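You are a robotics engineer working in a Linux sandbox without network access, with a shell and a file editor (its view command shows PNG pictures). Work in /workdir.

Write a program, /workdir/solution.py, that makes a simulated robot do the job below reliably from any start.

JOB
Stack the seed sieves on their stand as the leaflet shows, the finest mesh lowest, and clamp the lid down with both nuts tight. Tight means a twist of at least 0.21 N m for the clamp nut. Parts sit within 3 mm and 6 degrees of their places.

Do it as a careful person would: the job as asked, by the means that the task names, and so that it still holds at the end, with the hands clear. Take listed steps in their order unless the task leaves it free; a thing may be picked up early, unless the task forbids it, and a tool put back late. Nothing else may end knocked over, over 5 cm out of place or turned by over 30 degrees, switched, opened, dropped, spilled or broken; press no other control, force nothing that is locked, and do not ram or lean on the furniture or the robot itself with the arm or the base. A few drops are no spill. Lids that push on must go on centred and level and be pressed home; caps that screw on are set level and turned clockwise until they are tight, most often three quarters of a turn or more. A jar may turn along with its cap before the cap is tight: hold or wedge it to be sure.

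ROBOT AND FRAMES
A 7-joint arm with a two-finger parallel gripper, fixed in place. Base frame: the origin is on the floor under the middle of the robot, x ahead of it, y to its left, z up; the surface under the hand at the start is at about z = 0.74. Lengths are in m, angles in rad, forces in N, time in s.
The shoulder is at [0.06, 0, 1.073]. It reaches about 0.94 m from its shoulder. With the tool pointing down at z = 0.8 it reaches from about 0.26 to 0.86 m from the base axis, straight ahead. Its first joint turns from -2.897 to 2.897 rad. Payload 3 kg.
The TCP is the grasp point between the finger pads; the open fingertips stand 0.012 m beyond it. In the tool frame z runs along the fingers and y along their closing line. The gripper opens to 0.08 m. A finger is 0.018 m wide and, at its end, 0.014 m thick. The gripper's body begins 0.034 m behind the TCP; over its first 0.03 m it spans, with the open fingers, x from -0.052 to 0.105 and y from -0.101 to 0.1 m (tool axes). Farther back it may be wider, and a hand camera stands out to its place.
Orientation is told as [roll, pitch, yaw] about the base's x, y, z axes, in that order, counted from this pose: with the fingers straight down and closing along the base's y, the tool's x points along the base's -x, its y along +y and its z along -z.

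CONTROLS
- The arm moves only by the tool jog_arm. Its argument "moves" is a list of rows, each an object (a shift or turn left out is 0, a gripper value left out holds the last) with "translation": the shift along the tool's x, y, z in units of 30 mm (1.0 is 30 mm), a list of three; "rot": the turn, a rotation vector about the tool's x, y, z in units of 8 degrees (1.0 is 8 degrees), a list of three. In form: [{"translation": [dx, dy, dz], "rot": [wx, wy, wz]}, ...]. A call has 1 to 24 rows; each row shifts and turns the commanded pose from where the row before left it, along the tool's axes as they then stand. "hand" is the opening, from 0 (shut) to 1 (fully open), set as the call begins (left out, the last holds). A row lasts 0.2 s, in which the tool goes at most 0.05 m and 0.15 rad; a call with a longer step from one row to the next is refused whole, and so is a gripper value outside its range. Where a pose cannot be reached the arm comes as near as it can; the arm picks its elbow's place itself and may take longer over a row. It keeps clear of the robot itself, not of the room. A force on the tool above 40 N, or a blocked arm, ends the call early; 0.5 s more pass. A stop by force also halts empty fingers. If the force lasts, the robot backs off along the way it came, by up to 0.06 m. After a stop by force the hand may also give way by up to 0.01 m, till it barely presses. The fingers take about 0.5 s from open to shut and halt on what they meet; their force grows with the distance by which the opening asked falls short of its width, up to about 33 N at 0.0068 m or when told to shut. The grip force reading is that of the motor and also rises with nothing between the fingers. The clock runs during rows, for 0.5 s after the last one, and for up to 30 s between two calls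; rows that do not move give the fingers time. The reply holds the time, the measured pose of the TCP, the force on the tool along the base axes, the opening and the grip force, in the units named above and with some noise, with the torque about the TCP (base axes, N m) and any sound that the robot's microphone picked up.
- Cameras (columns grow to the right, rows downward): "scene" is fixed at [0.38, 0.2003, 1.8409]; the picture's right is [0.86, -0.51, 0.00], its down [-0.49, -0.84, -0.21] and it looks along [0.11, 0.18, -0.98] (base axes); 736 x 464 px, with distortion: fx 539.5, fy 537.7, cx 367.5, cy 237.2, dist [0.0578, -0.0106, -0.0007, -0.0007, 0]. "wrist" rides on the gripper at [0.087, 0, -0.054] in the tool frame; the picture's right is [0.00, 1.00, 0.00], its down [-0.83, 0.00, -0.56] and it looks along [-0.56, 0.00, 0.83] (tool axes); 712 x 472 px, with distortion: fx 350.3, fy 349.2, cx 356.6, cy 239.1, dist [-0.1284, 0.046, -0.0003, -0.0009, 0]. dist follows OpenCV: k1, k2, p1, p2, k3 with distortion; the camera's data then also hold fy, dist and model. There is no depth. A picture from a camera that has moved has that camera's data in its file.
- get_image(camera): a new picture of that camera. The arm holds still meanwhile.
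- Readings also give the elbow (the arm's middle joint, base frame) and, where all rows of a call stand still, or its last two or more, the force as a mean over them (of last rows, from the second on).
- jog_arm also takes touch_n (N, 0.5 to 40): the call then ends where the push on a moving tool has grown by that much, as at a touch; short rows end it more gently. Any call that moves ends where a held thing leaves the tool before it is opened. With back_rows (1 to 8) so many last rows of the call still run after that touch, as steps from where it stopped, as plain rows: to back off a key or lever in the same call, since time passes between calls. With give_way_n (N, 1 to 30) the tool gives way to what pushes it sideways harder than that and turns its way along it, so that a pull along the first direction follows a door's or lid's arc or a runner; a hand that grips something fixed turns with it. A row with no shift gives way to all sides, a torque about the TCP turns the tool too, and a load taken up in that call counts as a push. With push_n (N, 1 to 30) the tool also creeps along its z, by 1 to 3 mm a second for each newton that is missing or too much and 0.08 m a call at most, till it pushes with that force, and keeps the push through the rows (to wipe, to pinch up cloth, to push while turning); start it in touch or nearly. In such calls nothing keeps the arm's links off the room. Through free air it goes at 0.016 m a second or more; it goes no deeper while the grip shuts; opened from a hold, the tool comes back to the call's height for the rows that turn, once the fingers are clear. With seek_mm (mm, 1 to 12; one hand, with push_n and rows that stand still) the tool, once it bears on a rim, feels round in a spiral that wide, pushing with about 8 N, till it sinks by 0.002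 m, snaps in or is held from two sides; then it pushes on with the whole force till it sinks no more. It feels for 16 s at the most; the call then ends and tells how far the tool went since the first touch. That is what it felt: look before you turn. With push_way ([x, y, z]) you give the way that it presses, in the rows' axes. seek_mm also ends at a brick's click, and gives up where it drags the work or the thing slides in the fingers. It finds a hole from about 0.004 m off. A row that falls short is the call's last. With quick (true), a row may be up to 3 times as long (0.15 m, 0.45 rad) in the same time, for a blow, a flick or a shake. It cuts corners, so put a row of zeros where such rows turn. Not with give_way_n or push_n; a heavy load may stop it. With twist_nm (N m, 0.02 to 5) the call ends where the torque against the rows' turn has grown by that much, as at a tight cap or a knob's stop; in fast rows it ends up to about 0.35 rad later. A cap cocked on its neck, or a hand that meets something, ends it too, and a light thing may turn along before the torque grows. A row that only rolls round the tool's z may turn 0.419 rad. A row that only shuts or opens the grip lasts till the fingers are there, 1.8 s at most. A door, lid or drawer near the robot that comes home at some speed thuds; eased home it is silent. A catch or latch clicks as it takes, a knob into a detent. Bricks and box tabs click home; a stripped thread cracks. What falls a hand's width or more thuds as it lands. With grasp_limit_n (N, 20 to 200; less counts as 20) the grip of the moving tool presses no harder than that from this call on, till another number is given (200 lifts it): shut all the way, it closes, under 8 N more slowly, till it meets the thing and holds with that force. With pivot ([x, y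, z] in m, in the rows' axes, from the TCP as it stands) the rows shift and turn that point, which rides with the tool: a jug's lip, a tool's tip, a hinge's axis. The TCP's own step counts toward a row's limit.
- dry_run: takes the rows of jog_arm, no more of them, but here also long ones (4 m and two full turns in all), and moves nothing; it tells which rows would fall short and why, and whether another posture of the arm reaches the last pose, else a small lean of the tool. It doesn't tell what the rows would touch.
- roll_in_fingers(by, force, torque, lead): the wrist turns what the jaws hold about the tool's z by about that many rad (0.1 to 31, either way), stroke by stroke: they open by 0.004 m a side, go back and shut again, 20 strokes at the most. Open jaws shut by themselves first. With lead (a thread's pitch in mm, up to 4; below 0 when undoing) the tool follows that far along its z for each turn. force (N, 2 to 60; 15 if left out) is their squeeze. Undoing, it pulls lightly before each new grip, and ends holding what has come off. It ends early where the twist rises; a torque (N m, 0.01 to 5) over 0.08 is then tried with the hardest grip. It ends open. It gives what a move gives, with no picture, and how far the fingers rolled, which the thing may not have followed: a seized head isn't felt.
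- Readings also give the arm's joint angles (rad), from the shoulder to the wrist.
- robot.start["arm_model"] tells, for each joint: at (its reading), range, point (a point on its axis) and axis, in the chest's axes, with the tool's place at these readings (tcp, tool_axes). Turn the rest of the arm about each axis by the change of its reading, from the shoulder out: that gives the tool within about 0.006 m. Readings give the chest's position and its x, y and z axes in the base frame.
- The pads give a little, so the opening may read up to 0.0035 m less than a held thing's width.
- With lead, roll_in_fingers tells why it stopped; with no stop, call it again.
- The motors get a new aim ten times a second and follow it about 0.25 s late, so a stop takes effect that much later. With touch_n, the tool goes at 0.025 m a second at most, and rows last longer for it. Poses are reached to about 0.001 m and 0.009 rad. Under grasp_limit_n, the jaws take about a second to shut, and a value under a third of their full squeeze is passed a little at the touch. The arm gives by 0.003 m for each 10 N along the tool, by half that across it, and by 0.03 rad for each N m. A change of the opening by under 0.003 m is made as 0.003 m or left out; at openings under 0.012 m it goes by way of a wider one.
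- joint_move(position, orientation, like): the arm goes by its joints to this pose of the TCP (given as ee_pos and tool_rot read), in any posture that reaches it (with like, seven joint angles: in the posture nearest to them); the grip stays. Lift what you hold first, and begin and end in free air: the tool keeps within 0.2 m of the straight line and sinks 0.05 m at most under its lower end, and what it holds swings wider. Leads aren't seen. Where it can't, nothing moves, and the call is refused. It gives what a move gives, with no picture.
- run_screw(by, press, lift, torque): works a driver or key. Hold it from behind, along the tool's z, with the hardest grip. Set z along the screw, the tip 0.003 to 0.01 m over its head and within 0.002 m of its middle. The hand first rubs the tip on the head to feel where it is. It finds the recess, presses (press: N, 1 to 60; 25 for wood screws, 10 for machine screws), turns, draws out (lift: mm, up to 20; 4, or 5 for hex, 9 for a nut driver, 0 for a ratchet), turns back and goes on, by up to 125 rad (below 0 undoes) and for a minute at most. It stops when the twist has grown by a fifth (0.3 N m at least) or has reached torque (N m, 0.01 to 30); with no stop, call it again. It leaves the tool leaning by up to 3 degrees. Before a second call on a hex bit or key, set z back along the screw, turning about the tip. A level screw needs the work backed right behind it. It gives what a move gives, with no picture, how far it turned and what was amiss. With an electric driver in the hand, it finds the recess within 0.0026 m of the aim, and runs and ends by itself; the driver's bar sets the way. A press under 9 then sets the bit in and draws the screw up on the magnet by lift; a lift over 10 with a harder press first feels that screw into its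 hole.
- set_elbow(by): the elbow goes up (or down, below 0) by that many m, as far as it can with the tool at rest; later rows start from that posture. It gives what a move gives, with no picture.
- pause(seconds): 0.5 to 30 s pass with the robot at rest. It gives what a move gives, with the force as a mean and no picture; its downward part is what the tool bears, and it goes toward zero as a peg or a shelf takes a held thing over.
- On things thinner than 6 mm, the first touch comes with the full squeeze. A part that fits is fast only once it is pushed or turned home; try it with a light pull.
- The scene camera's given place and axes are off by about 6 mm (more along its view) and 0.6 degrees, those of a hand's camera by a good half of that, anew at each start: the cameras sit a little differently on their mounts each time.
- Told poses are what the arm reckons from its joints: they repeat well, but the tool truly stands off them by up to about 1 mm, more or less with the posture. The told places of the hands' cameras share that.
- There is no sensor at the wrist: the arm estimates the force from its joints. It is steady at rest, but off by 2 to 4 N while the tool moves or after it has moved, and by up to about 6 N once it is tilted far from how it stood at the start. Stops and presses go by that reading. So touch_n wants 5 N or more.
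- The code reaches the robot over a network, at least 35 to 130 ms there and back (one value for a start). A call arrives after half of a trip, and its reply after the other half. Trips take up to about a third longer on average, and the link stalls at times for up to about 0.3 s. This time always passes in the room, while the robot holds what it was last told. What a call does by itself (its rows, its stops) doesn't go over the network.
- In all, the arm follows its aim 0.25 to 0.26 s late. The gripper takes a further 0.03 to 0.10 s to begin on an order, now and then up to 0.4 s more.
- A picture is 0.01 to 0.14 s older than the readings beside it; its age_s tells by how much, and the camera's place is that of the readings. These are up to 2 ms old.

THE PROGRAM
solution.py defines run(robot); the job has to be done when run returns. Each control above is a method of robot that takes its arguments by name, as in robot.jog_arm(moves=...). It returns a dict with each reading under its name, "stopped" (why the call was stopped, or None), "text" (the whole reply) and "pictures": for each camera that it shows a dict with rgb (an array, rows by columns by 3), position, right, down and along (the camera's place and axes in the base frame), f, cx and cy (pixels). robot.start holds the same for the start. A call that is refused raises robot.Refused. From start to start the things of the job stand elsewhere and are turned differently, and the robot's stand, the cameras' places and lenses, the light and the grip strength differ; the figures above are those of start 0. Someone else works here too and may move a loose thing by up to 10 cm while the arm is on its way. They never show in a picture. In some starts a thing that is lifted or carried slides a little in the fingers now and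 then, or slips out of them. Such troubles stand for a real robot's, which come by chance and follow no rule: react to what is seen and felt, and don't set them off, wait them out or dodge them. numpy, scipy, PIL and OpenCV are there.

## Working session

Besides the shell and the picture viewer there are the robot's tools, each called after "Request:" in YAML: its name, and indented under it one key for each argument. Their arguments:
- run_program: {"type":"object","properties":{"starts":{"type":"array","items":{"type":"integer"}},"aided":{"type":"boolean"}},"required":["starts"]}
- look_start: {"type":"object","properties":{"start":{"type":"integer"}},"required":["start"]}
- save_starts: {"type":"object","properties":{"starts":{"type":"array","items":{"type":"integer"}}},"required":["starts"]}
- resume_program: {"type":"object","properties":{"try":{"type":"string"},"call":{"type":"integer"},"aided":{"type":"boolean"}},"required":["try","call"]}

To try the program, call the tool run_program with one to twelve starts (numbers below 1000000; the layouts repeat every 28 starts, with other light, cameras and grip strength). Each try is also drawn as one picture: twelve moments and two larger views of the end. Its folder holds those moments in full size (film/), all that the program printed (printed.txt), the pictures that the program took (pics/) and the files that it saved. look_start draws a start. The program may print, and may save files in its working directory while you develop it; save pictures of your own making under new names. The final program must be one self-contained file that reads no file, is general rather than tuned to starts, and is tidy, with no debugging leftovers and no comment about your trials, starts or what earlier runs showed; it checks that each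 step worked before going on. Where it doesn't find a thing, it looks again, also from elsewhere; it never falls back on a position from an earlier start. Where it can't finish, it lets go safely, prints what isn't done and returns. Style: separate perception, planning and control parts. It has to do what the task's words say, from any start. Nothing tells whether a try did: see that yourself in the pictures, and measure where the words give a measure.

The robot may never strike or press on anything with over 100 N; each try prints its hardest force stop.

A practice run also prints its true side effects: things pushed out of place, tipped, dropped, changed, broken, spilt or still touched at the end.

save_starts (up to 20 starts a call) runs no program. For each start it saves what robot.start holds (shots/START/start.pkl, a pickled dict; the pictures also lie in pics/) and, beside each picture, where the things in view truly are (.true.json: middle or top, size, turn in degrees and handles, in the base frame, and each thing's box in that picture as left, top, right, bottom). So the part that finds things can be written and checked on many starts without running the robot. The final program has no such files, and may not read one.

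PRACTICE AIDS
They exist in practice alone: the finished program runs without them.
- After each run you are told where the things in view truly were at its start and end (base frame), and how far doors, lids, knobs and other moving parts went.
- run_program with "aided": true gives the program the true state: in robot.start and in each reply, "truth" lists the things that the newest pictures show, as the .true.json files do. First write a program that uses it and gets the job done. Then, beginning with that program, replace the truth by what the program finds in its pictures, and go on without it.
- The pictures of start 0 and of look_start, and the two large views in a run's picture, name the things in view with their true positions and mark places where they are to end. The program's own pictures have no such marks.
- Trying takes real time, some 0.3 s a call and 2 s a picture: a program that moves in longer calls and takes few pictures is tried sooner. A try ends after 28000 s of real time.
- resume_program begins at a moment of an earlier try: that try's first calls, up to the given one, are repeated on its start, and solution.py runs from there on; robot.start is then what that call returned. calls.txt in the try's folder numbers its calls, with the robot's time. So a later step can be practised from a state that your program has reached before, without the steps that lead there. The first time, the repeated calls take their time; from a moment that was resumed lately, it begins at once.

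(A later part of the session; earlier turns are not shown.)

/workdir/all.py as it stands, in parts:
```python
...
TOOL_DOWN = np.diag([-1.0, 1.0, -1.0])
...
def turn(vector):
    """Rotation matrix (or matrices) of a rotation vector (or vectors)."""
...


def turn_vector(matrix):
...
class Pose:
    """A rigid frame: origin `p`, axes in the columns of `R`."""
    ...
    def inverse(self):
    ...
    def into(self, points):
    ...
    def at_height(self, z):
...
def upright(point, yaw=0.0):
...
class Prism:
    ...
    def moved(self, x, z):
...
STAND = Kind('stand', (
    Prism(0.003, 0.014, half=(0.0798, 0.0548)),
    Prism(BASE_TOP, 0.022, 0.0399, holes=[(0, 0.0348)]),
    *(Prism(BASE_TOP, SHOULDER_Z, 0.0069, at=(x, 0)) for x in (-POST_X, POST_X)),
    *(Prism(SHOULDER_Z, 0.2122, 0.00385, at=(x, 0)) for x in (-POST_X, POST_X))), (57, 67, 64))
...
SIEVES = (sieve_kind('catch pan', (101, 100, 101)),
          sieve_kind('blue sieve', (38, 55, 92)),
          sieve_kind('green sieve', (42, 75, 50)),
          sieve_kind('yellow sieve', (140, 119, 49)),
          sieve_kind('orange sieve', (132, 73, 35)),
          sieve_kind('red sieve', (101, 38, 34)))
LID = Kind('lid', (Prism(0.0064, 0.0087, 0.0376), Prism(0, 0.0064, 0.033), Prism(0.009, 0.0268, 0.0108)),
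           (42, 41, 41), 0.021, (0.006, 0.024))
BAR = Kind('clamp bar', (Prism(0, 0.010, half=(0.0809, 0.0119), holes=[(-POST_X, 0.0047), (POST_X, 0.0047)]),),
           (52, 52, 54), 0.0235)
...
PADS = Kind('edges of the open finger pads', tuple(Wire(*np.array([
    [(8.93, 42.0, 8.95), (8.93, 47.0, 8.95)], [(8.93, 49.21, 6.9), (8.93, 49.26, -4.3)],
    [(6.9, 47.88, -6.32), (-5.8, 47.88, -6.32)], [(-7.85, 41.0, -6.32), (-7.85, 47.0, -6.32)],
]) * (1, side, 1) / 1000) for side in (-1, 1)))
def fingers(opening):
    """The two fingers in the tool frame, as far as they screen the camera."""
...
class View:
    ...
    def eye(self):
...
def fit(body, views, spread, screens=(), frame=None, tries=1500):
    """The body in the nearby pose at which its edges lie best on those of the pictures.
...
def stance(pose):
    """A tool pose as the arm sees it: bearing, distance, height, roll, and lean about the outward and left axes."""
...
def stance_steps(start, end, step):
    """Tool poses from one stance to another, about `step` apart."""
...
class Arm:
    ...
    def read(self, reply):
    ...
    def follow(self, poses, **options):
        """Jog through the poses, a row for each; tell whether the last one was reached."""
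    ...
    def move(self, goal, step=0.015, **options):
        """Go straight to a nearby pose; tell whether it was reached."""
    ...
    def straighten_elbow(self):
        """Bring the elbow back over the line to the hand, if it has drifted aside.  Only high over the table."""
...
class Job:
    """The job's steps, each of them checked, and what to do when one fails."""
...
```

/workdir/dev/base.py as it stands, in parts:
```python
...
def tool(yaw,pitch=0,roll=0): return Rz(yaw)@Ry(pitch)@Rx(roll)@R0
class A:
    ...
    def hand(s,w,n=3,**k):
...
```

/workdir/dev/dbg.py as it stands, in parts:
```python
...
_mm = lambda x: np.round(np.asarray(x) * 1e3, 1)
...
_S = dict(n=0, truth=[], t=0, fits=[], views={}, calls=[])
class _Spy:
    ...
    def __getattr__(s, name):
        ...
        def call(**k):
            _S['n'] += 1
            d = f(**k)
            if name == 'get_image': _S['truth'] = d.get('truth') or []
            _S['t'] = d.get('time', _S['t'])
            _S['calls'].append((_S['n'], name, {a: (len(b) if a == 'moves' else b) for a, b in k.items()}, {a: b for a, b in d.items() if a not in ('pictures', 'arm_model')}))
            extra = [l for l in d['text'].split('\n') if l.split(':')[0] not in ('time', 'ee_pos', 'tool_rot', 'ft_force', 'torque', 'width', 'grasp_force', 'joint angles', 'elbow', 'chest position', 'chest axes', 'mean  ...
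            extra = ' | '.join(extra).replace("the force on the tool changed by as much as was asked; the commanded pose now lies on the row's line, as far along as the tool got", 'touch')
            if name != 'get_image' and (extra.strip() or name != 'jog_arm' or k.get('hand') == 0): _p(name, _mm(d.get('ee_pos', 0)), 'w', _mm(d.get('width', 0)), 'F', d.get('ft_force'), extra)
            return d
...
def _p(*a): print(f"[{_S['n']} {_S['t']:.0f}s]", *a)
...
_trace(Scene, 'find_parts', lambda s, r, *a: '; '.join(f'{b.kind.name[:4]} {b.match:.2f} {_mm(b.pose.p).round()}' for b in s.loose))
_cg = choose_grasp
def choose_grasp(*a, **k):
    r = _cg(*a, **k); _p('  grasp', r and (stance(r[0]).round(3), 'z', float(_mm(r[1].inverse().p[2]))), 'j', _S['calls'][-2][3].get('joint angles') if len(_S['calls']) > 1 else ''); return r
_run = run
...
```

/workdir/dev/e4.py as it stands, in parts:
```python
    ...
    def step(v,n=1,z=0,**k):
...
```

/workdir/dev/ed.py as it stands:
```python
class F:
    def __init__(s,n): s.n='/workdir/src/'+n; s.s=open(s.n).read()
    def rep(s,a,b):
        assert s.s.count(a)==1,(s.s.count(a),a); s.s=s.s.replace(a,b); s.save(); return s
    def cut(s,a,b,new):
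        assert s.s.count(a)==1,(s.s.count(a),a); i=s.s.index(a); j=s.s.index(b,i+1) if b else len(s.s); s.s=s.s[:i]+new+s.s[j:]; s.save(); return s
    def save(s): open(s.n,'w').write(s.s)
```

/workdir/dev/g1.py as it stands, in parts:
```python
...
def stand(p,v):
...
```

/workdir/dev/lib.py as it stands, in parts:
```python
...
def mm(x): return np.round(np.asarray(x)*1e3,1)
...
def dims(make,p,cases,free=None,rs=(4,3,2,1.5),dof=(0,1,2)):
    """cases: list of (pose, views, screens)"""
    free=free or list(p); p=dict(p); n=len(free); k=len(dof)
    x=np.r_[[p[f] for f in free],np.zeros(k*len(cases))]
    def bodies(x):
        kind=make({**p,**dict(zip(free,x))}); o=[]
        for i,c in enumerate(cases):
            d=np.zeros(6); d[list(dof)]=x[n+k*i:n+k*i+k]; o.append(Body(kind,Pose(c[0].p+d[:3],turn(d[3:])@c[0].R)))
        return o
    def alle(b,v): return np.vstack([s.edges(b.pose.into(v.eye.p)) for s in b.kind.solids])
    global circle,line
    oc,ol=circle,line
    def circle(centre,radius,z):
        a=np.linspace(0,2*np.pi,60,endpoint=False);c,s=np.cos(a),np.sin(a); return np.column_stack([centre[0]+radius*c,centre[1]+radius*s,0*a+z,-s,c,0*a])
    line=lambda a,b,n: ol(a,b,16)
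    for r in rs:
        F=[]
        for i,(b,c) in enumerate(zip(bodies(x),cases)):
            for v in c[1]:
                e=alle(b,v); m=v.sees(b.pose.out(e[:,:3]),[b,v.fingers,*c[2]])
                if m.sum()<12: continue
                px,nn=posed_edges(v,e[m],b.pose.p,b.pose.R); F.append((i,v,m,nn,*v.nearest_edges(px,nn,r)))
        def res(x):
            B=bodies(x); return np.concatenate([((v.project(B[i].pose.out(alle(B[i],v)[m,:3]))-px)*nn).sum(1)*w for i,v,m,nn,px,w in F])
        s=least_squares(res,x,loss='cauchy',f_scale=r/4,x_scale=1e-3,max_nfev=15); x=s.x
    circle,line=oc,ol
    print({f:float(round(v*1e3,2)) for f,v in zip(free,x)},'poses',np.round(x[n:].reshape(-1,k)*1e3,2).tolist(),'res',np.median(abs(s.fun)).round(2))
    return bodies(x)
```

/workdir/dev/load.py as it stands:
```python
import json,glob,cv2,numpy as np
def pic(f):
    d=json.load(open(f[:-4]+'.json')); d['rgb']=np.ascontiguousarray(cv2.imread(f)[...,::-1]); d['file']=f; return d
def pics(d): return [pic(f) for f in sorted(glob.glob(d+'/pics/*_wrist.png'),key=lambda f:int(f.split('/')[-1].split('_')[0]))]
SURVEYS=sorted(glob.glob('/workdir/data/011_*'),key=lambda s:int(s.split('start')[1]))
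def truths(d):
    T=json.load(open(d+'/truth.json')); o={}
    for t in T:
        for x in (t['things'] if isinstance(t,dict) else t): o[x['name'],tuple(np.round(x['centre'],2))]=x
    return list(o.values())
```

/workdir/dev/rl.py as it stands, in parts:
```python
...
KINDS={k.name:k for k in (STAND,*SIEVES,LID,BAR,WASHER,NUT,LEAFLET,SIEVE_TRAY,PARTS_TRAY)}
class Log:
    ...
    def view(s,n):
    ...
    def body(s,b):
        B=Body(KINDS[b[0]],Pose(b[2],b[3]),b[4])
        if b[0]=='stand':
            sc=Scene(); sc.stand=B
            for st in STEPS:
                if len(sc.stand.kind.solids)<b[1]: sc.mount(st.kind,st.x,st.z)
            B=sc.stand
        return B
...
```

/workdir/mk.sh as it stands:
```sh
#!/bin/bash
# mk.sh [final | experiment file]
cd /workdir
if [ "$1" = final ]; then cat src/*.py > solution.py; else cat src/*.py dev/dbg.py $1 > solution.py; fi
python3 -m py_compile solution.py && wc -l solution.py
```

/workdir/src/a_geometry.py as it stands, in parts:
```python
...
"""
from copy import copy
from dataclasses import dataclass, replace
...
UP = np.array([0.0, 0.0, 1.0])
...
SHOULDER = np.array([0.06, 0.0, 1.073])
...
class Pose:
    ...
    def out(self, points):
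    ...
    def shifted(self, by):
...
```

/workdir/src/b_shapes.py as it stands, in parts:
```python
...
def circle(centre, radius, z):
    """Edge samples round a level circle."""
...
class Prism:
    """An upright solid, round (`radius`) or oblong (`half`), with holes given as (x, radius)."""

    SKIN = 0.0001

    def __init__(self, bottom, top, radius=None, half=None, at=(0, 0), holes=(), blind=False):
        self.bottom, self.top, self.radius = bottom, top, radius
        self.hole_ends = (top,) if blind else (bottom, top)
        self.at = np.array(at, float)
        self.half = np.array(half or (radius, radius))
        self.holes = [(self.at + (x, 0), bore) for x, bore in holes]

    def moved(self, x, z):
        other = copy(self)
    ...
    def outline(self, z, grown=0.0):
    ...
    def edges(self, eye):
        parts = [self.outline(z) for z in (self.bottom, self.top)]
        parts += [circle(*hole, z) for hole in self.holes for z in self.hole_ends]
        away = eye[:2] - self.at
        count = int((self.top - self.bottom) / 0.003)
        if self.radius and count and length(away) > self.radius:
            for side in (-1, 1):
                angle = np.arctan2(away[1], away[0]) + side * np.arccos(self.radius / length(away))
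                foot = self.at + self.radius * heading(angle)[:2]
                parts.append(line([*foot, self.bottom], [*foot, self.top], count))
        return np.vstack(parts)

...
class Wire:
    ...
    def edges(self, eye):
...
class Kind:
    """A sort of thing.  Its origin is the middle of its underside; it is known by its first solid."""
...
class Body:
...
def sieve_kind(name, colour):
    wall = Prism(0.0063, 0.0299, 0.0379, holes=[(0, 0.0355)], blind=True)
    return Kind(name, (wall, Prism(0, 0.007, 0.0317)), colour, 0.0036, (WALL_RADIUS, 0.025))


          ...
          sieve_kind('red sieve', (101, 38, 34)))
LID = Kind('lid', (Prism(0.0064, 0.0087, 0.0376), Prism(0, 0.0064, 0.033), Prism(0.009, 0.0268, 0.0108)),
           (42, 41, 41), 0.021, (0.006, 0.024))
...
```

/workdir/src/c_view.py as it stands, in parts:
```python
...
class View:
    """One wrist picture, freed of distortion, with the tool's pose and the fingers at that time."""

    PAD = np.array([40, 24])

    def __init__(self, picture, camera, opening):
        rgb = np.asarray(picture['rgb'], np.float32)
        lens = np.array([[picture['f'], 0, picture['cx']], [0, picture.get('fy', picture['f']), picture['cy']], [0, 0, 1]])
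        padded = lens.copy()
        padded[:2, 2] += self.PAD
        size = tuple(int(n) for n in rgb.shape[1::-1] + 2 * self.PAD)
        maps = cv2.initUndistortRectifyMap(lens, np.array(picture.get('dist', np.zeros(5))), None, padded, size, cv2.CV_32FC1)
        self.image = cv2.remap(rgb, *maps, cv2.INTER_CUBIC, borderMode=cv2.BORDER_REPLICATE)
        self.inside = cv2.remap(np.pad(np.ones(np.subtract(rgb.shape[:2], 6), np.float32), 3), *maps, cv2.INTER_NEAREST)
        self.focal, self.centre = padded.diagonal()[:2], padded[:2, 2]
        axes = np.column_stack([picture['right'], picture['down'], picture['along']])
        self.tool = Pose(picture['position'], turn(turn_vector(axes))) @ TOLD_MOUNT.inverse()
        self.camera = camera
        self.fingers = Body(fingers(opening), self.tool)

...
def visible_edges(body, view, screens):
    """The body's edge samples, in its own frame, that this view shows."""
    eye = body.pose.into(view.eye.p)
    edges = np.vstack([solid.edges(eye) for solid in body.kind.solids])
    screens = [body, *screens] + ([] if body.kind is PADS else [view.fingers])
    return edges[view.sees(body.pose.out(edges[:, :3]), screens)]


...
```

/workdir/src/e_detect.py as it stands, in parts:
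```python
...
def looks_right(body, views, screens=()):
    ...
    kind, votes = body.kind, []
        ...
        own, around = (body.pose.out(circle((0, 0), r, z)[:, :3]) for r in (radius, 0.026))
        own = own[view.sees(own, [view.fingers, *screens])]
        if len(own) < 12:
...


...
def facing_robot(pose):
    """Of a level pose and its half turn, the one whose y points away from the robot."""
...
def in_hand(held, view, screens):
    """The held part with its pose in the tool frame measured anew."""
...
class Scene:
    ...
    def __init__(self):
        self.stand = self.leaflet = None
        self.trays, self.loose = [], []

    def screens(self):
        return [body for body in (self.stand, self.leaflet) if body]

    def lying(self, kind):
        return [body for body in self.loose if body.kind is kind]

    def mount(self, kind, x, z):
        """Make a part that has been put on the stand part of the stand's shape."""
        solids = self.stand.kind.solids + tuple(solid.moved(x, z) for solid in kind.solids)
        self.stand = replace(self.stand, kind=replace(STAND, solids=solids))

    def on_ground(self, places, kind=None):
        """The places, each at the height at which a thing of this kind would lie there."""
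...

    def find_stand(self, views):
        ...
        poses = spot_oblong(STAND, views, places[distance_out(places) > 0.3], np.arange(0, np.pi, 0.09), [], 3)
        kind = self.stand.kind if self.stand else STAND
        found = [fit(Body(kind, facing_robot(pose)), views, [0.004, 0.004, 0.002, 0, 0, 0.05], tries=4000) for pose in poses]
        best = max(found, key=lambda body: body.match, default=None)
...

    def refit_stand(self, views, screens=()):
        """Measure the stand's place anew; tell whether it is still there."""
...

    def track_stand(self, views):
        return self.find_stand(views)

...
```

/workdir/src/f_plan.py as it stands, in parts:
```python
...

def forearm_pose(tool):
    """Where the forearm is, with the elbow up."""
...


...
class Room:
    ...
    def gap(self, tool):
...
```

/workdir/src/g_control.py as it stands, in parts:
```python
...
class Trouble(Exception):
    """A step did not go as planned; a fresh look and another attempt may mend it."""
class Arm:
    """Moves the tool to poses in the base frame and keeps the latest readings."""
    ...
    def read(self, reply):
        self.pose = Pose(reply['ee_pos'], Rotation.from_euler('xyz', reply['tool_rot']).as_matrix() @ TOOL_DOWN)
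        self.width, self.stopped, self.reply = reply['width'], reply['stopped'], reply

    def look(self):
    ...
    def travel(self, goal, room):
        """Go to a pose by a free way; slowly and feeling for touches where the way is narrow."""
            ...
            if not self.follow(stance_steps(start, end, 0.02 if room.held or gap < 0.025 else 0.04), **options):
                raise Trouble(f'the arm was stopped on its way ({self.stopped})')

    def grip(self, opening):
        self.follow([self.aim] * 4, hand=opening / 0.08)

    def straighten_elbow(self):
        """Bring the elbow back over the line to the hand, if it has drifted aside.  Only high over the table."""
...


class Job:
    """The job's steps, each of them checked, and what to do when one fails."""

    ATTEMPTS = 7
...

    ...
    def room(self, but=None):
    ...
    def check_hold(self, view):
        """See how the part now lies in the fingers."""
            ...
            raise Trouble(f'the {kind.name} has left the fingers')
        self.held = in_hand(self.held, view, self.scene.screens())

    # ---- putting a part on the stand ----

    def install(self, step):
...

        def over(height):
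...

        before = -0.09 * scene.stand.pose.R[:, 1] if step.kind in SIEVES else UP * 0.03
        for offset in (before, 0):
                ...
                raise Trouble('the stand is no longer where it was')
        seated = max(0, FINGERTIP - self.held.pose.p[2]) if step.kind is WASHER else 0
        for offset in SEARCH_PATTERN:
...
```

View /workdir/v/m.png

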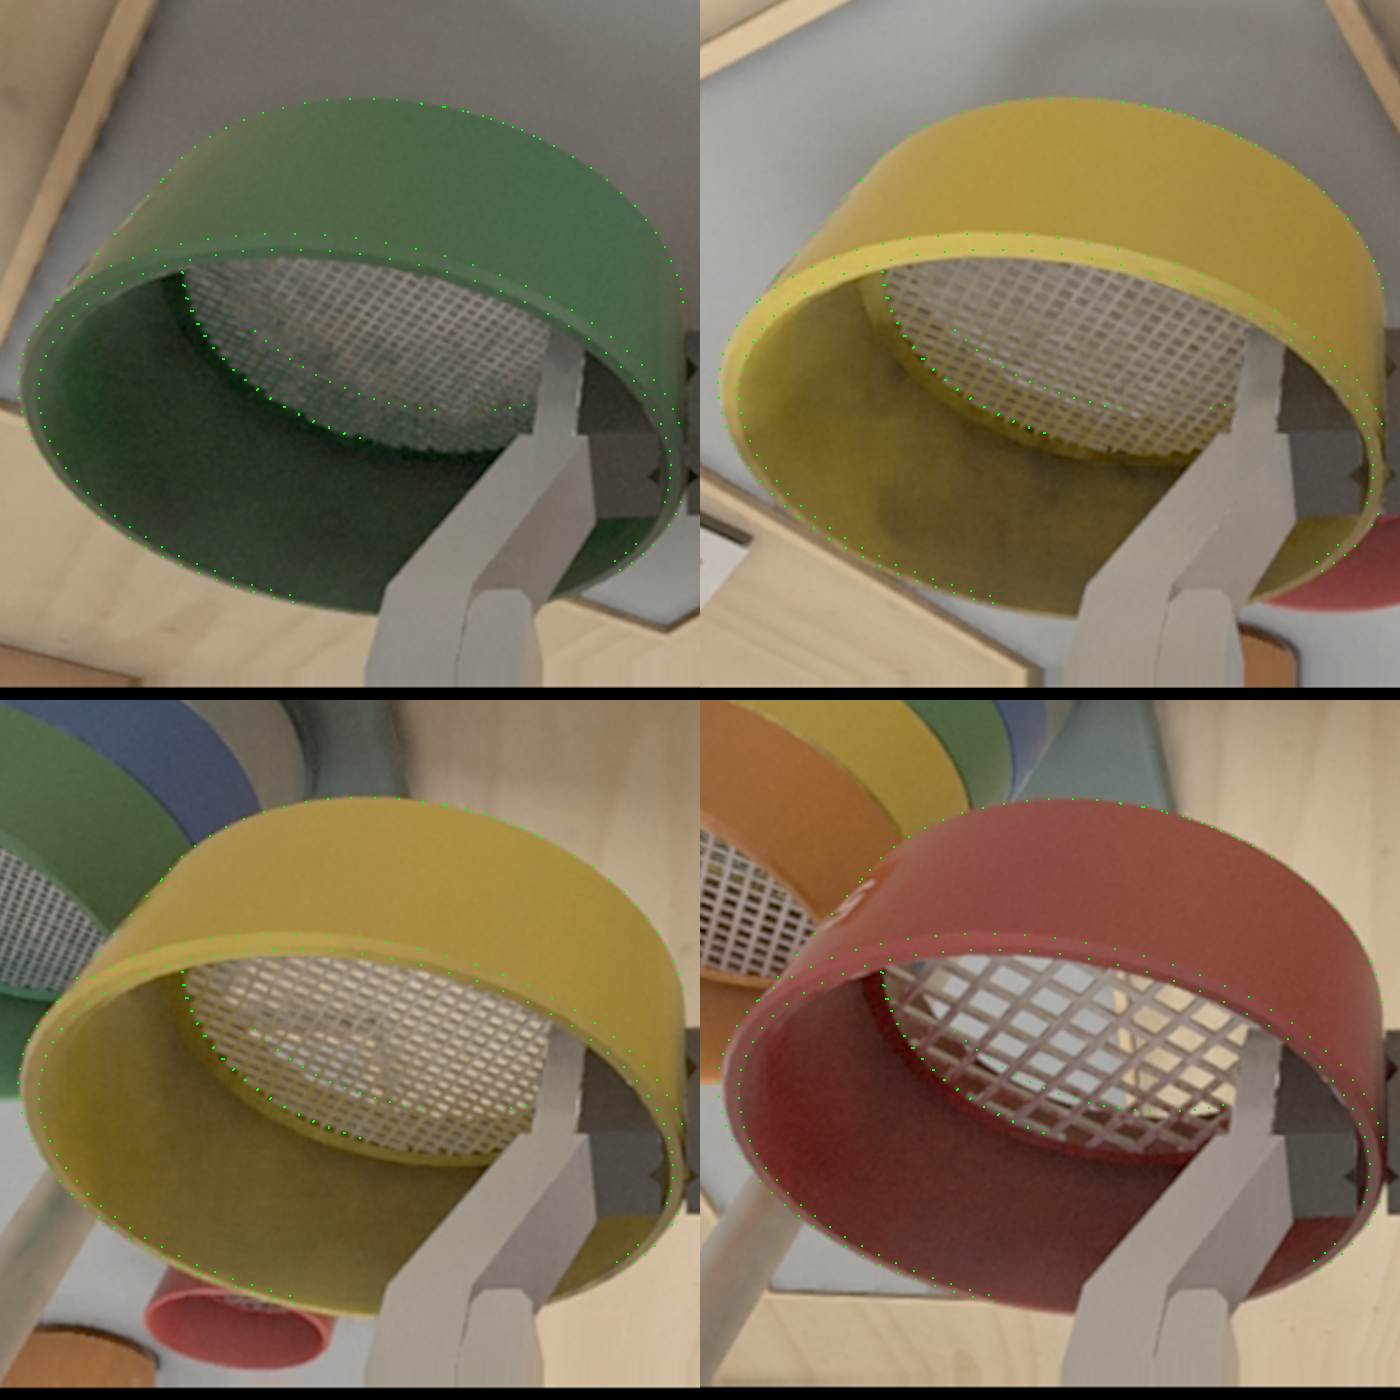

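```bash
cd /workdir/dev && python3 - <<'E'
from ed import F
f=F('b_shapes.py')
f.rep('''    """An upright solid, round (`radius`) or oblong (`half`), with holes given as (x, radius)."""
''','''    """An upright solid, round (`radius`) or oblong (`half`), with holes given as (x, radius).

    The upper edges of a `rounded` one show only where they are part of its outline.
    """
''')
f.rep("holes=(), blind=False):\n        self.bottom, self.top, self.radius = bottom, top, radius","holes=(), blind=False, rounded=False):\n        self.bottom, self.top, self.radius, self.rounded = bottom, top, radius, rounded")
f.rep('''        parts = [self.outline(z) for z in (self.bottom, self.top)]
        parts += [circle(*hole, z) for hole in self.holes for z in self.hole_ends]
''','''        level = np.vstack([self.outline(self.bottom), self.outline(self.top)]
                          + [circle(*hole, z) * (1, 1, 1, -1, -1, 1) for hole in self.holes for z in self.hole_ends])
        crease = (level[:, 2] > self.top - self.SKIN) & (np.cross(eye - level[:, :3], level[:, 3:])[:, 2] > 0)
        parts = [level[~crease] if self.rounded else level]
''')
f.rep("holes=[(0, 0.0355)], blind=True)","holes=[(0, 0.0355)], blind=True, rounded=True)")
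f.rep("(Prism(0.0064, 0.0087, 0.0376), Prism(0, 0.0064, 0.033), Prism(0.009, 0.0268, 0.0108))","(Prism(0.0064, 0.0087, 0.0375, rounded=True), Prism(0, 0.0064, 0.033), Prism(0.0107, 0.0263, 0.0108))")
s=open('lib.py').read()
s=s.replace("def alle(b,v): return np.vstack([s.edges(b.pose.into(v.eye.p)) for s in b.kind.solids])","EY={}\n    def alle(b,v): return np.vstack([s.edges(EY.setdefault((id(v),b.ci),b.pose.into(v.eye.p))) for s in b.kind.solids])").replace("turn(d[3:])@c[0].R)))","turn(d[3:])@c[0].R))); o[-1].ci=i")
open('lib.py','w').write(s)
E
cat > t10.py <<'E'
from rl import *
L=Log('012_8')
C=[]
for i,n in ((18,46),(26,73),(34,100),(50,154)):
    f=L.fits[i]; b=L.body(f['end']); c=L.calls[n-1][3]; tool=Pose(c['ee_pos'],Rotation.from_euler('xyz',c['tool_rot']).as_matrix()@TOOL_DOWN)
    h=tool.inverse()@upright([*b.pose.p[:2],.7447])
    for j in (1,2,4):
        g=L.fits[i+j]; v=L.view(g['views'][0]); C.append((v.tool@Pose([h.p[0],-.0365,h.p[2]],TOOL_DOWN),[v],[L.body(x) for x in g['screens']]))
        r=fit(Body(b.kind,C[-1][0]),[v],[.002,.0004,.002,.02,.08,0],C[-1][2],frame=v.tool); q=v.tool.inverse()@r.pose; print(mm(h.p),mm(q.p),mm(turn_vector(q.R@TOOL_DOWN)),round(r.match,2))
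mk=lambda p:Kind('s',(Prism(p['b'],p['t'],p['r'],holes=[(0,p['h'])],blind=True,rounded=True),Prism(0.003,p['m'],p['s'])))
B=dims(mk,dict(b=.0063,t=.0299,r=.0379,h=.0355,m=0.007,s=.0317),C,dof=(0,1),rs=(5,3,2,1.5))
E
python3 t10.py
```

```text
[  1.3 -36.2  24.9] [ -0.2 -36.3  24.7] [5.4 9.1 0. ] 0.62
[  1.3 -36.2  24.9] [ -0.  -36.3  24.7] [ 3.4  8.2 -0. ] 0.64
[  1.3 -36.2  24.9] [ -0.1 -36.3  24.8] [1.7 6.  0. ] 0.62
[  1.4 -37.   24.7] [  0.6 -36.1  24.7] [-3.1  8.8  0. ] 0.58
[  1.4 -37.   24.7] [  0.7 -36.1  24.8] [-8.8 12.3 -0. ] 0.63
[  1.4 -37.   24.7] [  0.6 -36.1  24.8] [-4.8  7.6  0. ] 0.53
[  0.6 -36.6  24.7] [  0.  -35.9  24.8] [-3.3  5.1  0. ] 0.66
[  0.6 -36.6  24.7] [ -0.  -36.   25.1] [-6.   4.2 -0. ] 0.65
[  0.6 -36.6  24.7] [ -0.6 -36.2  27.5] [  6. -19.  -0.] 0.52
[  0.8 -35.5  24.8] [  0.3 -36.4  24.9] [ 8.1  3.6 -0. ] 0.63
[  0.8 -35.5  24.8] [  0.3 -36.3  25. ] [4.2 4.  0. ] 0.64
[  0.8 -35.5  24.8] [  0.3 -36.3  25. ] [2.  3.6 0. ] 0.56Traceback (most recent call last):
  File "/workdir/dev/t10.py", line 11, in <module>
    B=dims(mk,dict(b=.0063,t=.0299,r=.0379,h=.0355,m=0.007,s=.0317),C,dof=(0,1),rs=(5,3,2,1.5))
  File "/workdir/dev/lib.py", line 55, in dims
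    s=least_squares(res,x,loss='cauchy',f_scale=r/4,x_scale=1e-3,max_nfev=15); x=s.x
    return func(*args, **kwargs)
    result = trf(vector_fun.fun, vector_fun.jac, x0, f0, J0, lb, ub, ftol, xtol,
                 gtol, max_nfev, x_scale, loss_function, tr_solver,
                 tr_options.copy(), verbose, callback=callback_wrapped)
    return trf_no_bounds(
        fun, jac, x0, f0, J0, ftol, xtol, gtol, max_nfev, x_scale,
        loss_function, tr_solver, tr_options, verbose, callback=callback)
    f_new = fun(x_new)
    self._update_fun()
    ~~~~~~~~~~~~~~~~^^
    self.f = self.fun_wrapped(xp_copy(self.x))
             ~~~~~~~~~~~~~~~~^^^^^^^^^^^^^^^^^
    return np.atleast_1d(self.fun(x))
                         ~~~~~~~~^^^
    return self.f(x, *self.args, **self.kwargs)
           ~~~~~~^^^^^^^^^^^^^^^^^^^^^^^^^^^^^^
  File "/workdir/dev/lib.py", line 54, in res
    B=bodies(x); return np.concatenate([((v.project(B[i].pose.out(alle(B[i],v)[m,:3]))-px)*nn).sum(1)*w for i,v,m,nn,px,w in F])
                                                                  ~~~~~~~~~~~~^^^^^^
IndexError: boolean index did not match indexed array along axis 0; size of axis is 304 but size of corresponding boolean axis is 305
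```

```bash
cd /workdir && cat > dev/x1.py <<'E'
def experiment(robot):
    j=Job(robot); a=j.arm
    def st(t): print(t,_mm(a.pose.p-a.aim.p),_mm(turn_vector(a.pose.R@a.aim.R.T)),a.reply['joint angles'],a.reply['time'])
    def go(*s):
        a.follow(stance_steps(stance(a.aim),np.array(s+(0,)*(6-len(s))),.04)); st(s)
    def el():
        a.read(robot.set_elbow(by=.2)); st('  elbow')
    a.move(a.aim.at_height(1.12),step=.03); st('up')
    for k in range(2):
        go(.37,.45,1.06,0); el()
        go(.9,.7,1.06,1.5); go(.9,.7,.85,1.5); el(); el(); go(.9,.7,1.06,1.5)
        go(-.2,.7,1.06,0); go(-.2,.8,.85,0,0,-.2); el(); go(-.2,.7,1.06,0)
        go(-.2,.65,.9,0,.25,0); el(); go(.37,.5,1.1,0)
        a.reply['joint angles'][2]=1; a.straighten_elbow(); st('  jm')
E
./mk.sh dev/x1.py
```

```text
1402 solution.py
```

Request:
run_program:
  starts: [8]
  aided: true

```text
start 8: the program ran to its end; ended at 57 s after 31 calls; force stops 0; side effects: none; picture: runs/013_start8/film.png
truly, at the start (base frame, m): sieve stand middle [0.598, 0.207, 0.846], turned -70.0 degrees; catch pan middle [0.694, 0.409, 0.76], turned -78.0 degrees; blue sieve middle [0.543, 0.592, 0.76], turned -78.0 degrees; green sieve middle [0.672, 0.512, 0.76], turned -78.0 degrees; yellow sieve middle [0.565, 0.375, 0.76], turned 41.0 degrees; orange sieve middle [0.65, 0.614, 0.76], turned -78.0 degrees; red sieve middle [0.564, 0.489, 0.76], turned -78.0 degrees; sieve lid middle [0.722, -0.035, 0.758], turned -7.0 degrees; clamp bar middle [0.654, -0.116, 0.758], turned -80.0 degrees; steel washer middle [0.734, -0.112, 0.754], turned -80.0 degrees; steel washer middle [0.745, -0.171, 0.754], turned -80.0 degrees; clamp nut middle [0.859, -0.076, 0.747],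 turned -71.0 degrees; clamp nut middle [0.763, 0.095, 0.752], turned -157.0 degrees
truly, at the end (base frame, m): sieve stand middle [0.598, 0.207, 0.846], turned -70.0 degrees; catch pan middle [0.694, 0.409, 0.76], turned -78.0 degrees; blue sieve middle [0.543, 0.592, 0.76], turned -78.0 degrees; green sieve middle [0.672, 0.512, 0.76], turned -78.0 degrees; yellow sieve middle [0.565, 0.375, 0.76], turned 41.0 degrees; orange sieve middle [0.65, 0.614, 0.76], turned -78.0 degrees; red sieve middle [0.564, 0.489, 0.76], turned -78.0 degrees; sieve lid middle [0.722, -0.035, 0.758], turned -7.0 degrees; clamp bar middle [0.654, -0.116, 0.758], turned -80.0 degrees; steel washer middle [0.734, -0.112, 0.754], turned -80.0 degrees; steel washer middle [0.745, -0.171, 0.754], turned -80.0 degrees; clamp nut middle [0.859, -0.076, 0.747], turned -71.0 degrees; clamp nut middle [0.763, 0.095, 0.752], turned -157.0 degrees
182, 0.037, 1.127, -0.028] 29.1
[16 30s] joint_move [ 526.   181.1 1099.7] w 79.9 F [0.0, 0.9, 1.4] 
  jm [-0.2  0.3 -0.3] [-0.7  1.9 -2. ] [0.347, -0.164, 0.023, 2.182, 0.003, 1.126, 0.0] 30.1
(0.37, 0.45, 1.06, 0) [-0.4 -0.5 -0.1] [ 0.  0. -2.] [0.344, -0.281, 0.024, 2.407, 0.009, 1.016, -0.005] 31.2
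[18 32s] set_elbow [ 479.3  162.4 1060. ] w 79.9 F [0.0, 1.2, 2.2] out of reach, approached as far as the arm can: row 1
  elbow [-0.2 -0.3  0. ] [-0.7  1.9 -2. ] [0.344, -0.279, 0.024, 2.405, 0.009, 1.018, -0.005] 32.1
(0.9, 0.7, 1.06, 1.5) [-0.5  0.3 -0.2] [ 0.  0. -0.] [0.649, 0.511, 0.33, 1.405, -0.168, 1.251, -1.407] 36.1
(0.9, 0.7, 0.85, 1.5) [-0.  -0.   0.3] [ 2.8  0.1 -2. ] [0.689, 0.747, 0.253, 1.574, -0.229, 0.846, -1.368] 38.0
[21 39s] set_elbow [495.2 548.2 850.4] w 79.9 F [-1.5, 0.7, 2.0] out of reach, approached as far as the arm can: row 1
  elbow [ 0.1 -0.1  0.4] [ 2.8  0.1 -2. ] [0.688, 0.747, 0.253, 1.574, -0.227, 0.848, -1.368] 38.9
[22 40s] set_elbow [495.1 548.2 850.3] w 79.9 F [-1.6, 0.6, 1.9] out of reach, approached as far as the arm can: row 1
  elbow [-0.  -0.1  0.3] [ 2.8  0.1 -2. ] [0.688, 0.747, 0.253, 1.574, -0.227, 0.848, -1.368] 39.8
(0.9, 0.7, 1.06, 1.5) [ 0.2 -0.  -0.1] [ 1.4  1.5 -4. ] [0.653, 0.51, 0.323, 1.407, -0.162, 1.25, -1.408] 41.5
(-0.2, 0.7, 1.06, 0) [0.3 0.2 0.4] [ 6.9 -1.4 -1. ] [0.04, 0.511, -0.316, 1.403, 0.168, 1.253, -0.089] 46.5
(-0.2, 0.8, 0.85, 0, 0, -0.2) [-0.5  0.2  0.2] [0.  5.1 0.8] [-0.028, 0.997, -0.26, 1.178, 0.288, 0.803, -0.133] 48.4
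[26 49s] set_elbow [ 843.9 -158.8  850. ] w 79.9 F [-1.5, 0.2, 1.3] out of reach, approached as far as the arm can: row 1
  elbow [-0.2  0.1  0. ] [-1.3  3.3  0.6] [-0.028, 0.998, -0.258, 1.176, 0.288, 0.801, -0.133] 49.2
(-0.2, 0.7, 1.06, 0) [ 0.1  0.3 -1.2] [-2.   0.4 -2. ] [0.049, 0.511, -0.323, 1.408, 0.162, 1.248, -0.087] 51.0
(-0.2, 0.65, 0.9, 0, 0.25, 0) [ 0.5 -0.1  0.2] [ 1.4 -3.3  3. ] [-0.038, 0.532, -0.237, 1.789, 0.48, 0.901, -0.365] 52.5
[29 53s] set_elbow [ 697.4 -129.3  900. ] w 79.9 F [-1.4, 1.5, 1.6] out of reach, approached as far as the arm can: row 1
  elbow [ 0.4 -0.2  0. ] [-0.4 -2.   4. ] [-0.038, 0.532, -0.239, 1.789, 0.478, 0.902, -0.363] 53.4
(0.37, 0.5, 1.1, 0) [-0.1 -0.4  0.1] [-1.9 -0.7  0. ] [0.389, -0.164, -0.017, 2.18, -0.005, 1.126, 0.003] 56.4
[31 57s] joint_move [ 526.1  180.5 1100.4] w 79.9 F [-1.0, 0.8, 1.6] 
  jm [-0.1 -0.3  0.4] [-0.7  1.9  0. ] [0.389, -0.162, -0.019, 2.178, -0.003, 1.129, 0.002] 57.2
[31 57s] END cpu 0 pics 0
```

```bash
cd /workdir && head -26 runs/013_start8/printed.txt | cut -c1-220
```

```text
up [ 0.3 -0.1  0.1] [0. 0. 0.] [1.21, -0.239, 0.009, 2.208, 0.002, 1.173, 1.215] 0.8
(0.37, 0.45, 1.06, 0) [ 0.3 -0.1 -1.1] [0. 0. 2.] [0.89, -0.316, -0.496, 2.403, -0.173, 1.025, 0.134] 3.5
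[3 4s] set_elbow [ 479.7  163.1 1059.1] w 79.9 F [-2.0, -0.3, 1.0] out of reach, approached as far as the arm can: row 1
  elbow [ 0.2  0.4 -0.9] [-3.7 -1.4 -0. ] [0.89, -0.316, -0.494, 2.403, -0.176, 1.026, 0.14] 4.4
(0.9, 0.7, 1.06, 1.5) [ 0.1  0.2 -0.1] [-4.3  1.2  1. ] [1.082, 0.506, -0.237, 1.4, 0.119, 1.253, -1.566] 8.3
(0.9, 0.7, 0.85, 1.5) [ 0.1  0.2 -0.1] [-2.9  2.7  0. ] [1.079, 0.745, -0.216, 1.571, 0.195, 0.85, -1.609] 10.1
[6 11s] set_elbow [494.8 548.3 849.5] w 79.9 F [-1.9, 0.4, 1.8] out of reach, approached as far as the arm can: row 1
  elbow [-0.3 -0.  -0.5] [-2.9  2.7  0. ] [1.08, 0.745, -0.216, 1.571, 0.195, 0.85, -1.609] 10.9
[7 12s] set_elbow [494.8 548.3 849.5] w 79.9 F [-1.8, 0.3, 1.8] out of reach, approached as far as the arm can: row 1
  elbow [-0.3 -0.  -0.5] [-2.9  2.7  0. ] [1.08, 0.745, -0.216, 1.571, 0.195, 0.85, -1.609] 11.8
(0.9, 0.7, 1.06, 1.5) [-0.3 -0.7 -0.4] [-0.7  0.7 -2. ] [1.086, 0.501, -0.243, 1.408, 0.122, 1.248, -1.564] 13.6
(-0.2, 0.7, 1.06, 0) [ 0.1 -0.2 -1.1] [ 5.3  1.  -1. ] [0.405, 0.651, -0.843, 1.386, 0.492, 1.323, -0.258] 18.5
(-0.2, 0.8, 0.85, 0, 0, -0.2) [-1.  -0.8 -0.9] [ 2.9  4.5 -0.6] [0.208, 1.11, -0.661, 1.147, 0.737, 0.906, -0.311] 20.4
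[11 22s] set_elbow [ 844.  -159.1  849.4] w 79.9 F [-1.2, 1.4, 2.1] out of reach, approached as far as the arm can: row 1
  elbow [-0.1 -0.2 -0.6] [0.6 2.9 1. ] [-0.131, 0.983, -0.103, 1.182, 0.117, 0.787, -0.056] 21.9
(-0.2, 0.7, 1.06, 0) [-0.3 -0.1 -1.1] [-2.8 -3.5  1. ] [-0.096, 0.49, -0.134, 1.415, 0.065, 1.234, -0.037] 23.7
(-0.2, 0.65, 0.9, 0, 0.25, 0) [-0.   0.  -0.1] [ 2.3 -3.5 -3. ] [-0.223, 0.517, -0.03, 1.803, 0.354, 0.862, -0.284] 25.2
[14 26s] set_elbow [ 696.7 -129.2  899.2] w 79.9 F [-0.4, 1.3, 1.8] out of reach, approached as far as the arm can: row 1
  elbow [-0.3 -0.1 -0.8] [ 0.8 -1.2 -3. ] [-0.222, 0.518, -0.031, 1.803, 0.353, 0.862, -0.283] 26.1
(0.37, 0.5, 1.1, 0) [-0.4 -0.8 -0.4] [ 1.1  2.6 -2. ] [0.166, -0.168, 0.192, 2.182, 0.037, 1.127, -0.028] 29.1
[16 30s] joint_move [ 526.   181.1 1099.7] w 79.9 F [0.0, 0.9, 1.4] 
  jm [-0.2  0.3 -0.3] [-0.7  1.9 -2. ] [0.347, -0.164, 0.023, 2.182, 0.003, 1.126, 0.0] 30.1
(0.37, 0.45, 1.06, 0) [-0.4 -0.5 -0.1] [ 0.  0. -2.] [0.344, -0.281, 0.024, 2.407, 0.009, 1.016, -0.005] 31.2
[18 32s] set_elbow [ 479.3  162.4 1060. ] w 79.9 F [0.0, 1.2, 2.2] out of reach, approached as far as the arm can: row 1
  elbow [-0.2 -0.3  0. ] [-0.7  1.9 -2. ] [0.344, -0.279, 0.024, 2.405, 0.009, 1.018, -0.005] 32.1
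(0.9, 0.7, 1.06, 1.5) [-0.5  0.3 -0.2] [ 0.  0. -0.] [0.649, 0.511, 0.33, 1.405, -0.168, 1.251, -1.407] 36.1
```

```bash
cd /workdir/dev && python3 - <<'E'
from ed import F
f=F('e_detect.py')
f.rep("self.stand = self.leaflet = None\n","self.stand = self.leaflet = self.stack = None\n")
f.cut('    def screens(self):','    def lying(','''    def screens(self):
        """The tall things."""
        stack = self.stack and Body(self.stack, self.stand.pose)
        return [body for body in (self.stand, stack, self.leaflet) if body]

''')
f.cut('    def mount(self','    def on_ground','''    def mount(self, kind, x, z):
        """Note that a part has been put on the stand."""
        solids = self.stack.solids if self.stack else ()
        self.stack = Kind('stack', solids + tuple(solid.moved(x, z) for solid in kind.solids))

''')
f.rep("        kind = self.stand.kind if self.stand else STAND\n","").rep("fit(Body(kind, facing_robot(pose)), views, [0.004, 0.004, 0.002","fit(Body(STAND, facing_robot(pose)), views, [0.004, 0.004, 0.002")
f.cut('    def refit_stand(','    def track_stand','''    def refit_stand(self, views, at, screens=()):
        """Measure the stand's place anew, most exactly for its point `at`; tell whether it is still there."""
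        found = fit(self.stand, views, [0.0012, 0.0012, 0.0005, 0.003, 0.003, 0.005],
                    [*self.screens()[1:], *screens], Pose(self.stand.pose.out(at)), tries=3000)
        if found.match < 0.2:
            return False
        self.stand = replace(found, pose=upright(found.pose.out(at), found.pose.yaw) @ Pose(at).inverse())
        return True

''')
f=F('f_plan.py')
f.rep('''def forearm_pose(tool):''','''def posture(model, tool, joints):
    """Joint angles near the given ones that reach the tool pose with the elbow right over the line to the wrist."""
    def miss(angles):
        pose = Pose(UP * SHOULDER[2])
        for axis, point, change in zip(model['axis'], model['point'], np.insert(angles, 2, 0) - model['at']):
            pose = pose @ Pose(point, turn(np.multiply(axis, change))) @ Pose(point).inverse()
        pose = pose @ Pose(model['tcp'], np.transpose(model['tool_axes']))
        return np.r_[pose.p - tool.p, 0.2 * turn_vector(pose.R @ tool.R.T)]

    return np.insert(least_squares(miss, np.delete(joints, 2)).x, 2, 0)


def forearm_pose(tool):''')
f=F('g_control.py')
f.cut('    def straighten_elbow(','\n\nclass Job','''    def settle(self):
        """With the tool where it is, bring the elbow back up and make the robot's commanded pose equal the aim."""
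        like = posture(self.robot.start['arm_model'], self.aim, self.joints)
        if abs(like - self.joints).max() < 1.0:
            orientation = Rotation.from_matrix(self.aim.R @ TOOL_DOWN).as_euler('xyz')
            with suppress(self.robot.Refused):
                self.read(self.robot.joint_move(position=self.aim.p.tolist(), orientation=orientation.tolist(),
                                                like=like.tolist()))
''')
f.rep("self.width, self.stopped, self.reply = reply['width'], reply['stopped'], reply","self.width, self.joints, self.stopped = reply['width'], reply['joint angles'], reply['stopped']")
f.rep('''                raise Trouble(f'the arm was stopped on its way ({self.stopped})')
''','''                raise Trouble(f'the arm was stopped on its way ({self.stopped})')
            if abs(self.joints[2]) > 0.08 and room.gap(self.aim) > 0.02:
                self.settle()
''')
f.cut("        before = -0.09","        seated =",'''        away = scene.stand.pose.R[:, 1]
        hover, views = how.entry + 0.012, []
        before = {BAR: 0.05 * UP - 0.045 * away, LID: 0.03 * UP, **dict.fromkeys(SIEVES, -0.09 * away)}
        before = before.get(step.kind, 0.02 * UP - 0.05 * over(0).R[:, 0] * (1, 1, 0))
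        for offset in (before, 0):
            arm.travel(over(hover).shifted(offset), self.room())
            views.append(arm.look())
            self.check_hold(views[-1])
            views[-1].fingers = Body(Kind('', fingers(arm.width).solids), views[-1].tool)
            if step.kind is BAR and len(views) > 1:
                break
            if not scene.refit_stand(views, (step.x, 0, step.z + how.entry)):
                raise Trouble('the stand is no longer where it was')
''')
f.rep("            views[-1].fingers = Body(Kind('', fingers(arm.width).solids), views[-1].tool)\n","")
f.rep("        self.held = in_hand(self.held, view, self.scene.screens())\n","        self.held = in_hand(self.held, view, self.scene.screens())\n        view.hand.append(Body(kind, view.tool @ self.held.pose))\n")
F('a_geometry.py').rep("from copy import copy","from contextlib import suppress\nfrom copy import copy")
f=F('c_view.py').rep("self.fingers = Body(fingers(opening), self.tool)","self.hand = [Body(fingers(opening), self.tool)]").rep("[] if body.kind is PADS else [view.fingers]","[] if body.kind is PADS else view.hand").rep("and the fingers at that time","at that time and what of the hand is in the way")
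f=F('e_detect.py'); f.s=f.s.replace("[view.fingers, *","[*view.hand, *"); f.save()
import re
s=open('rl.py').read()
s=s.replace("B=Body(KINDS[b[0]],","B=Body(KINDS.get(b[0]),").replace("if b[0]=='stand':","if b[0]=='stack':").replace("if len(sc.stand.kind.solids)<b[1]","if not sc.stack or len(sc.stack.solids)<b[1]").replace("B=sc.stand","B.kind=sc.stack")
open('rl.py','w').write(s)
s=open('lib.py').read().replace("[b,v.fingers,*c[2]]","[b,*v.hand,*c[2]]"); open('lib.py','w').write(s)
s=open('dbg.py').read()
s=s.replace("name != 'get_image' and (extra.strip() or name != 'jog_arm'","name != 'get_image' and (extra.strip() or name not in ('jog_arm', 'joint_move')")
s=s.replace("_cg = choose_grasp","""_fe = Arm.feel
def _feel(s, goal, *a, **k):
    e = s.pose.p - s.aim.p; r = _fe(s, goal, *a, **k); _p('  feel: before', _mm(e), 'end-goal', _mm(s.pose.p - goal.p), _mm(turn_vector(s.pose.R @ goal.R.T)).round(), 'j3', s.joints[2], r); return r
Arm.feel = _feel
_cg = choose_grasp""").replace("if name != 'get_image' and (extra.strip() or","if name != 'get_image' and (extra.strip() and not (k.get('touch_n') == 6 and extra.endswith(': touch')) or").replace(""", 'j', _S['calls'][-2][3].get('joint angles') if len(_S['calls']) > 1 else '')""",")")
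open('dbg.py','w').write(s)
E
../mk.sh
```

```text
1416 solution.py
```

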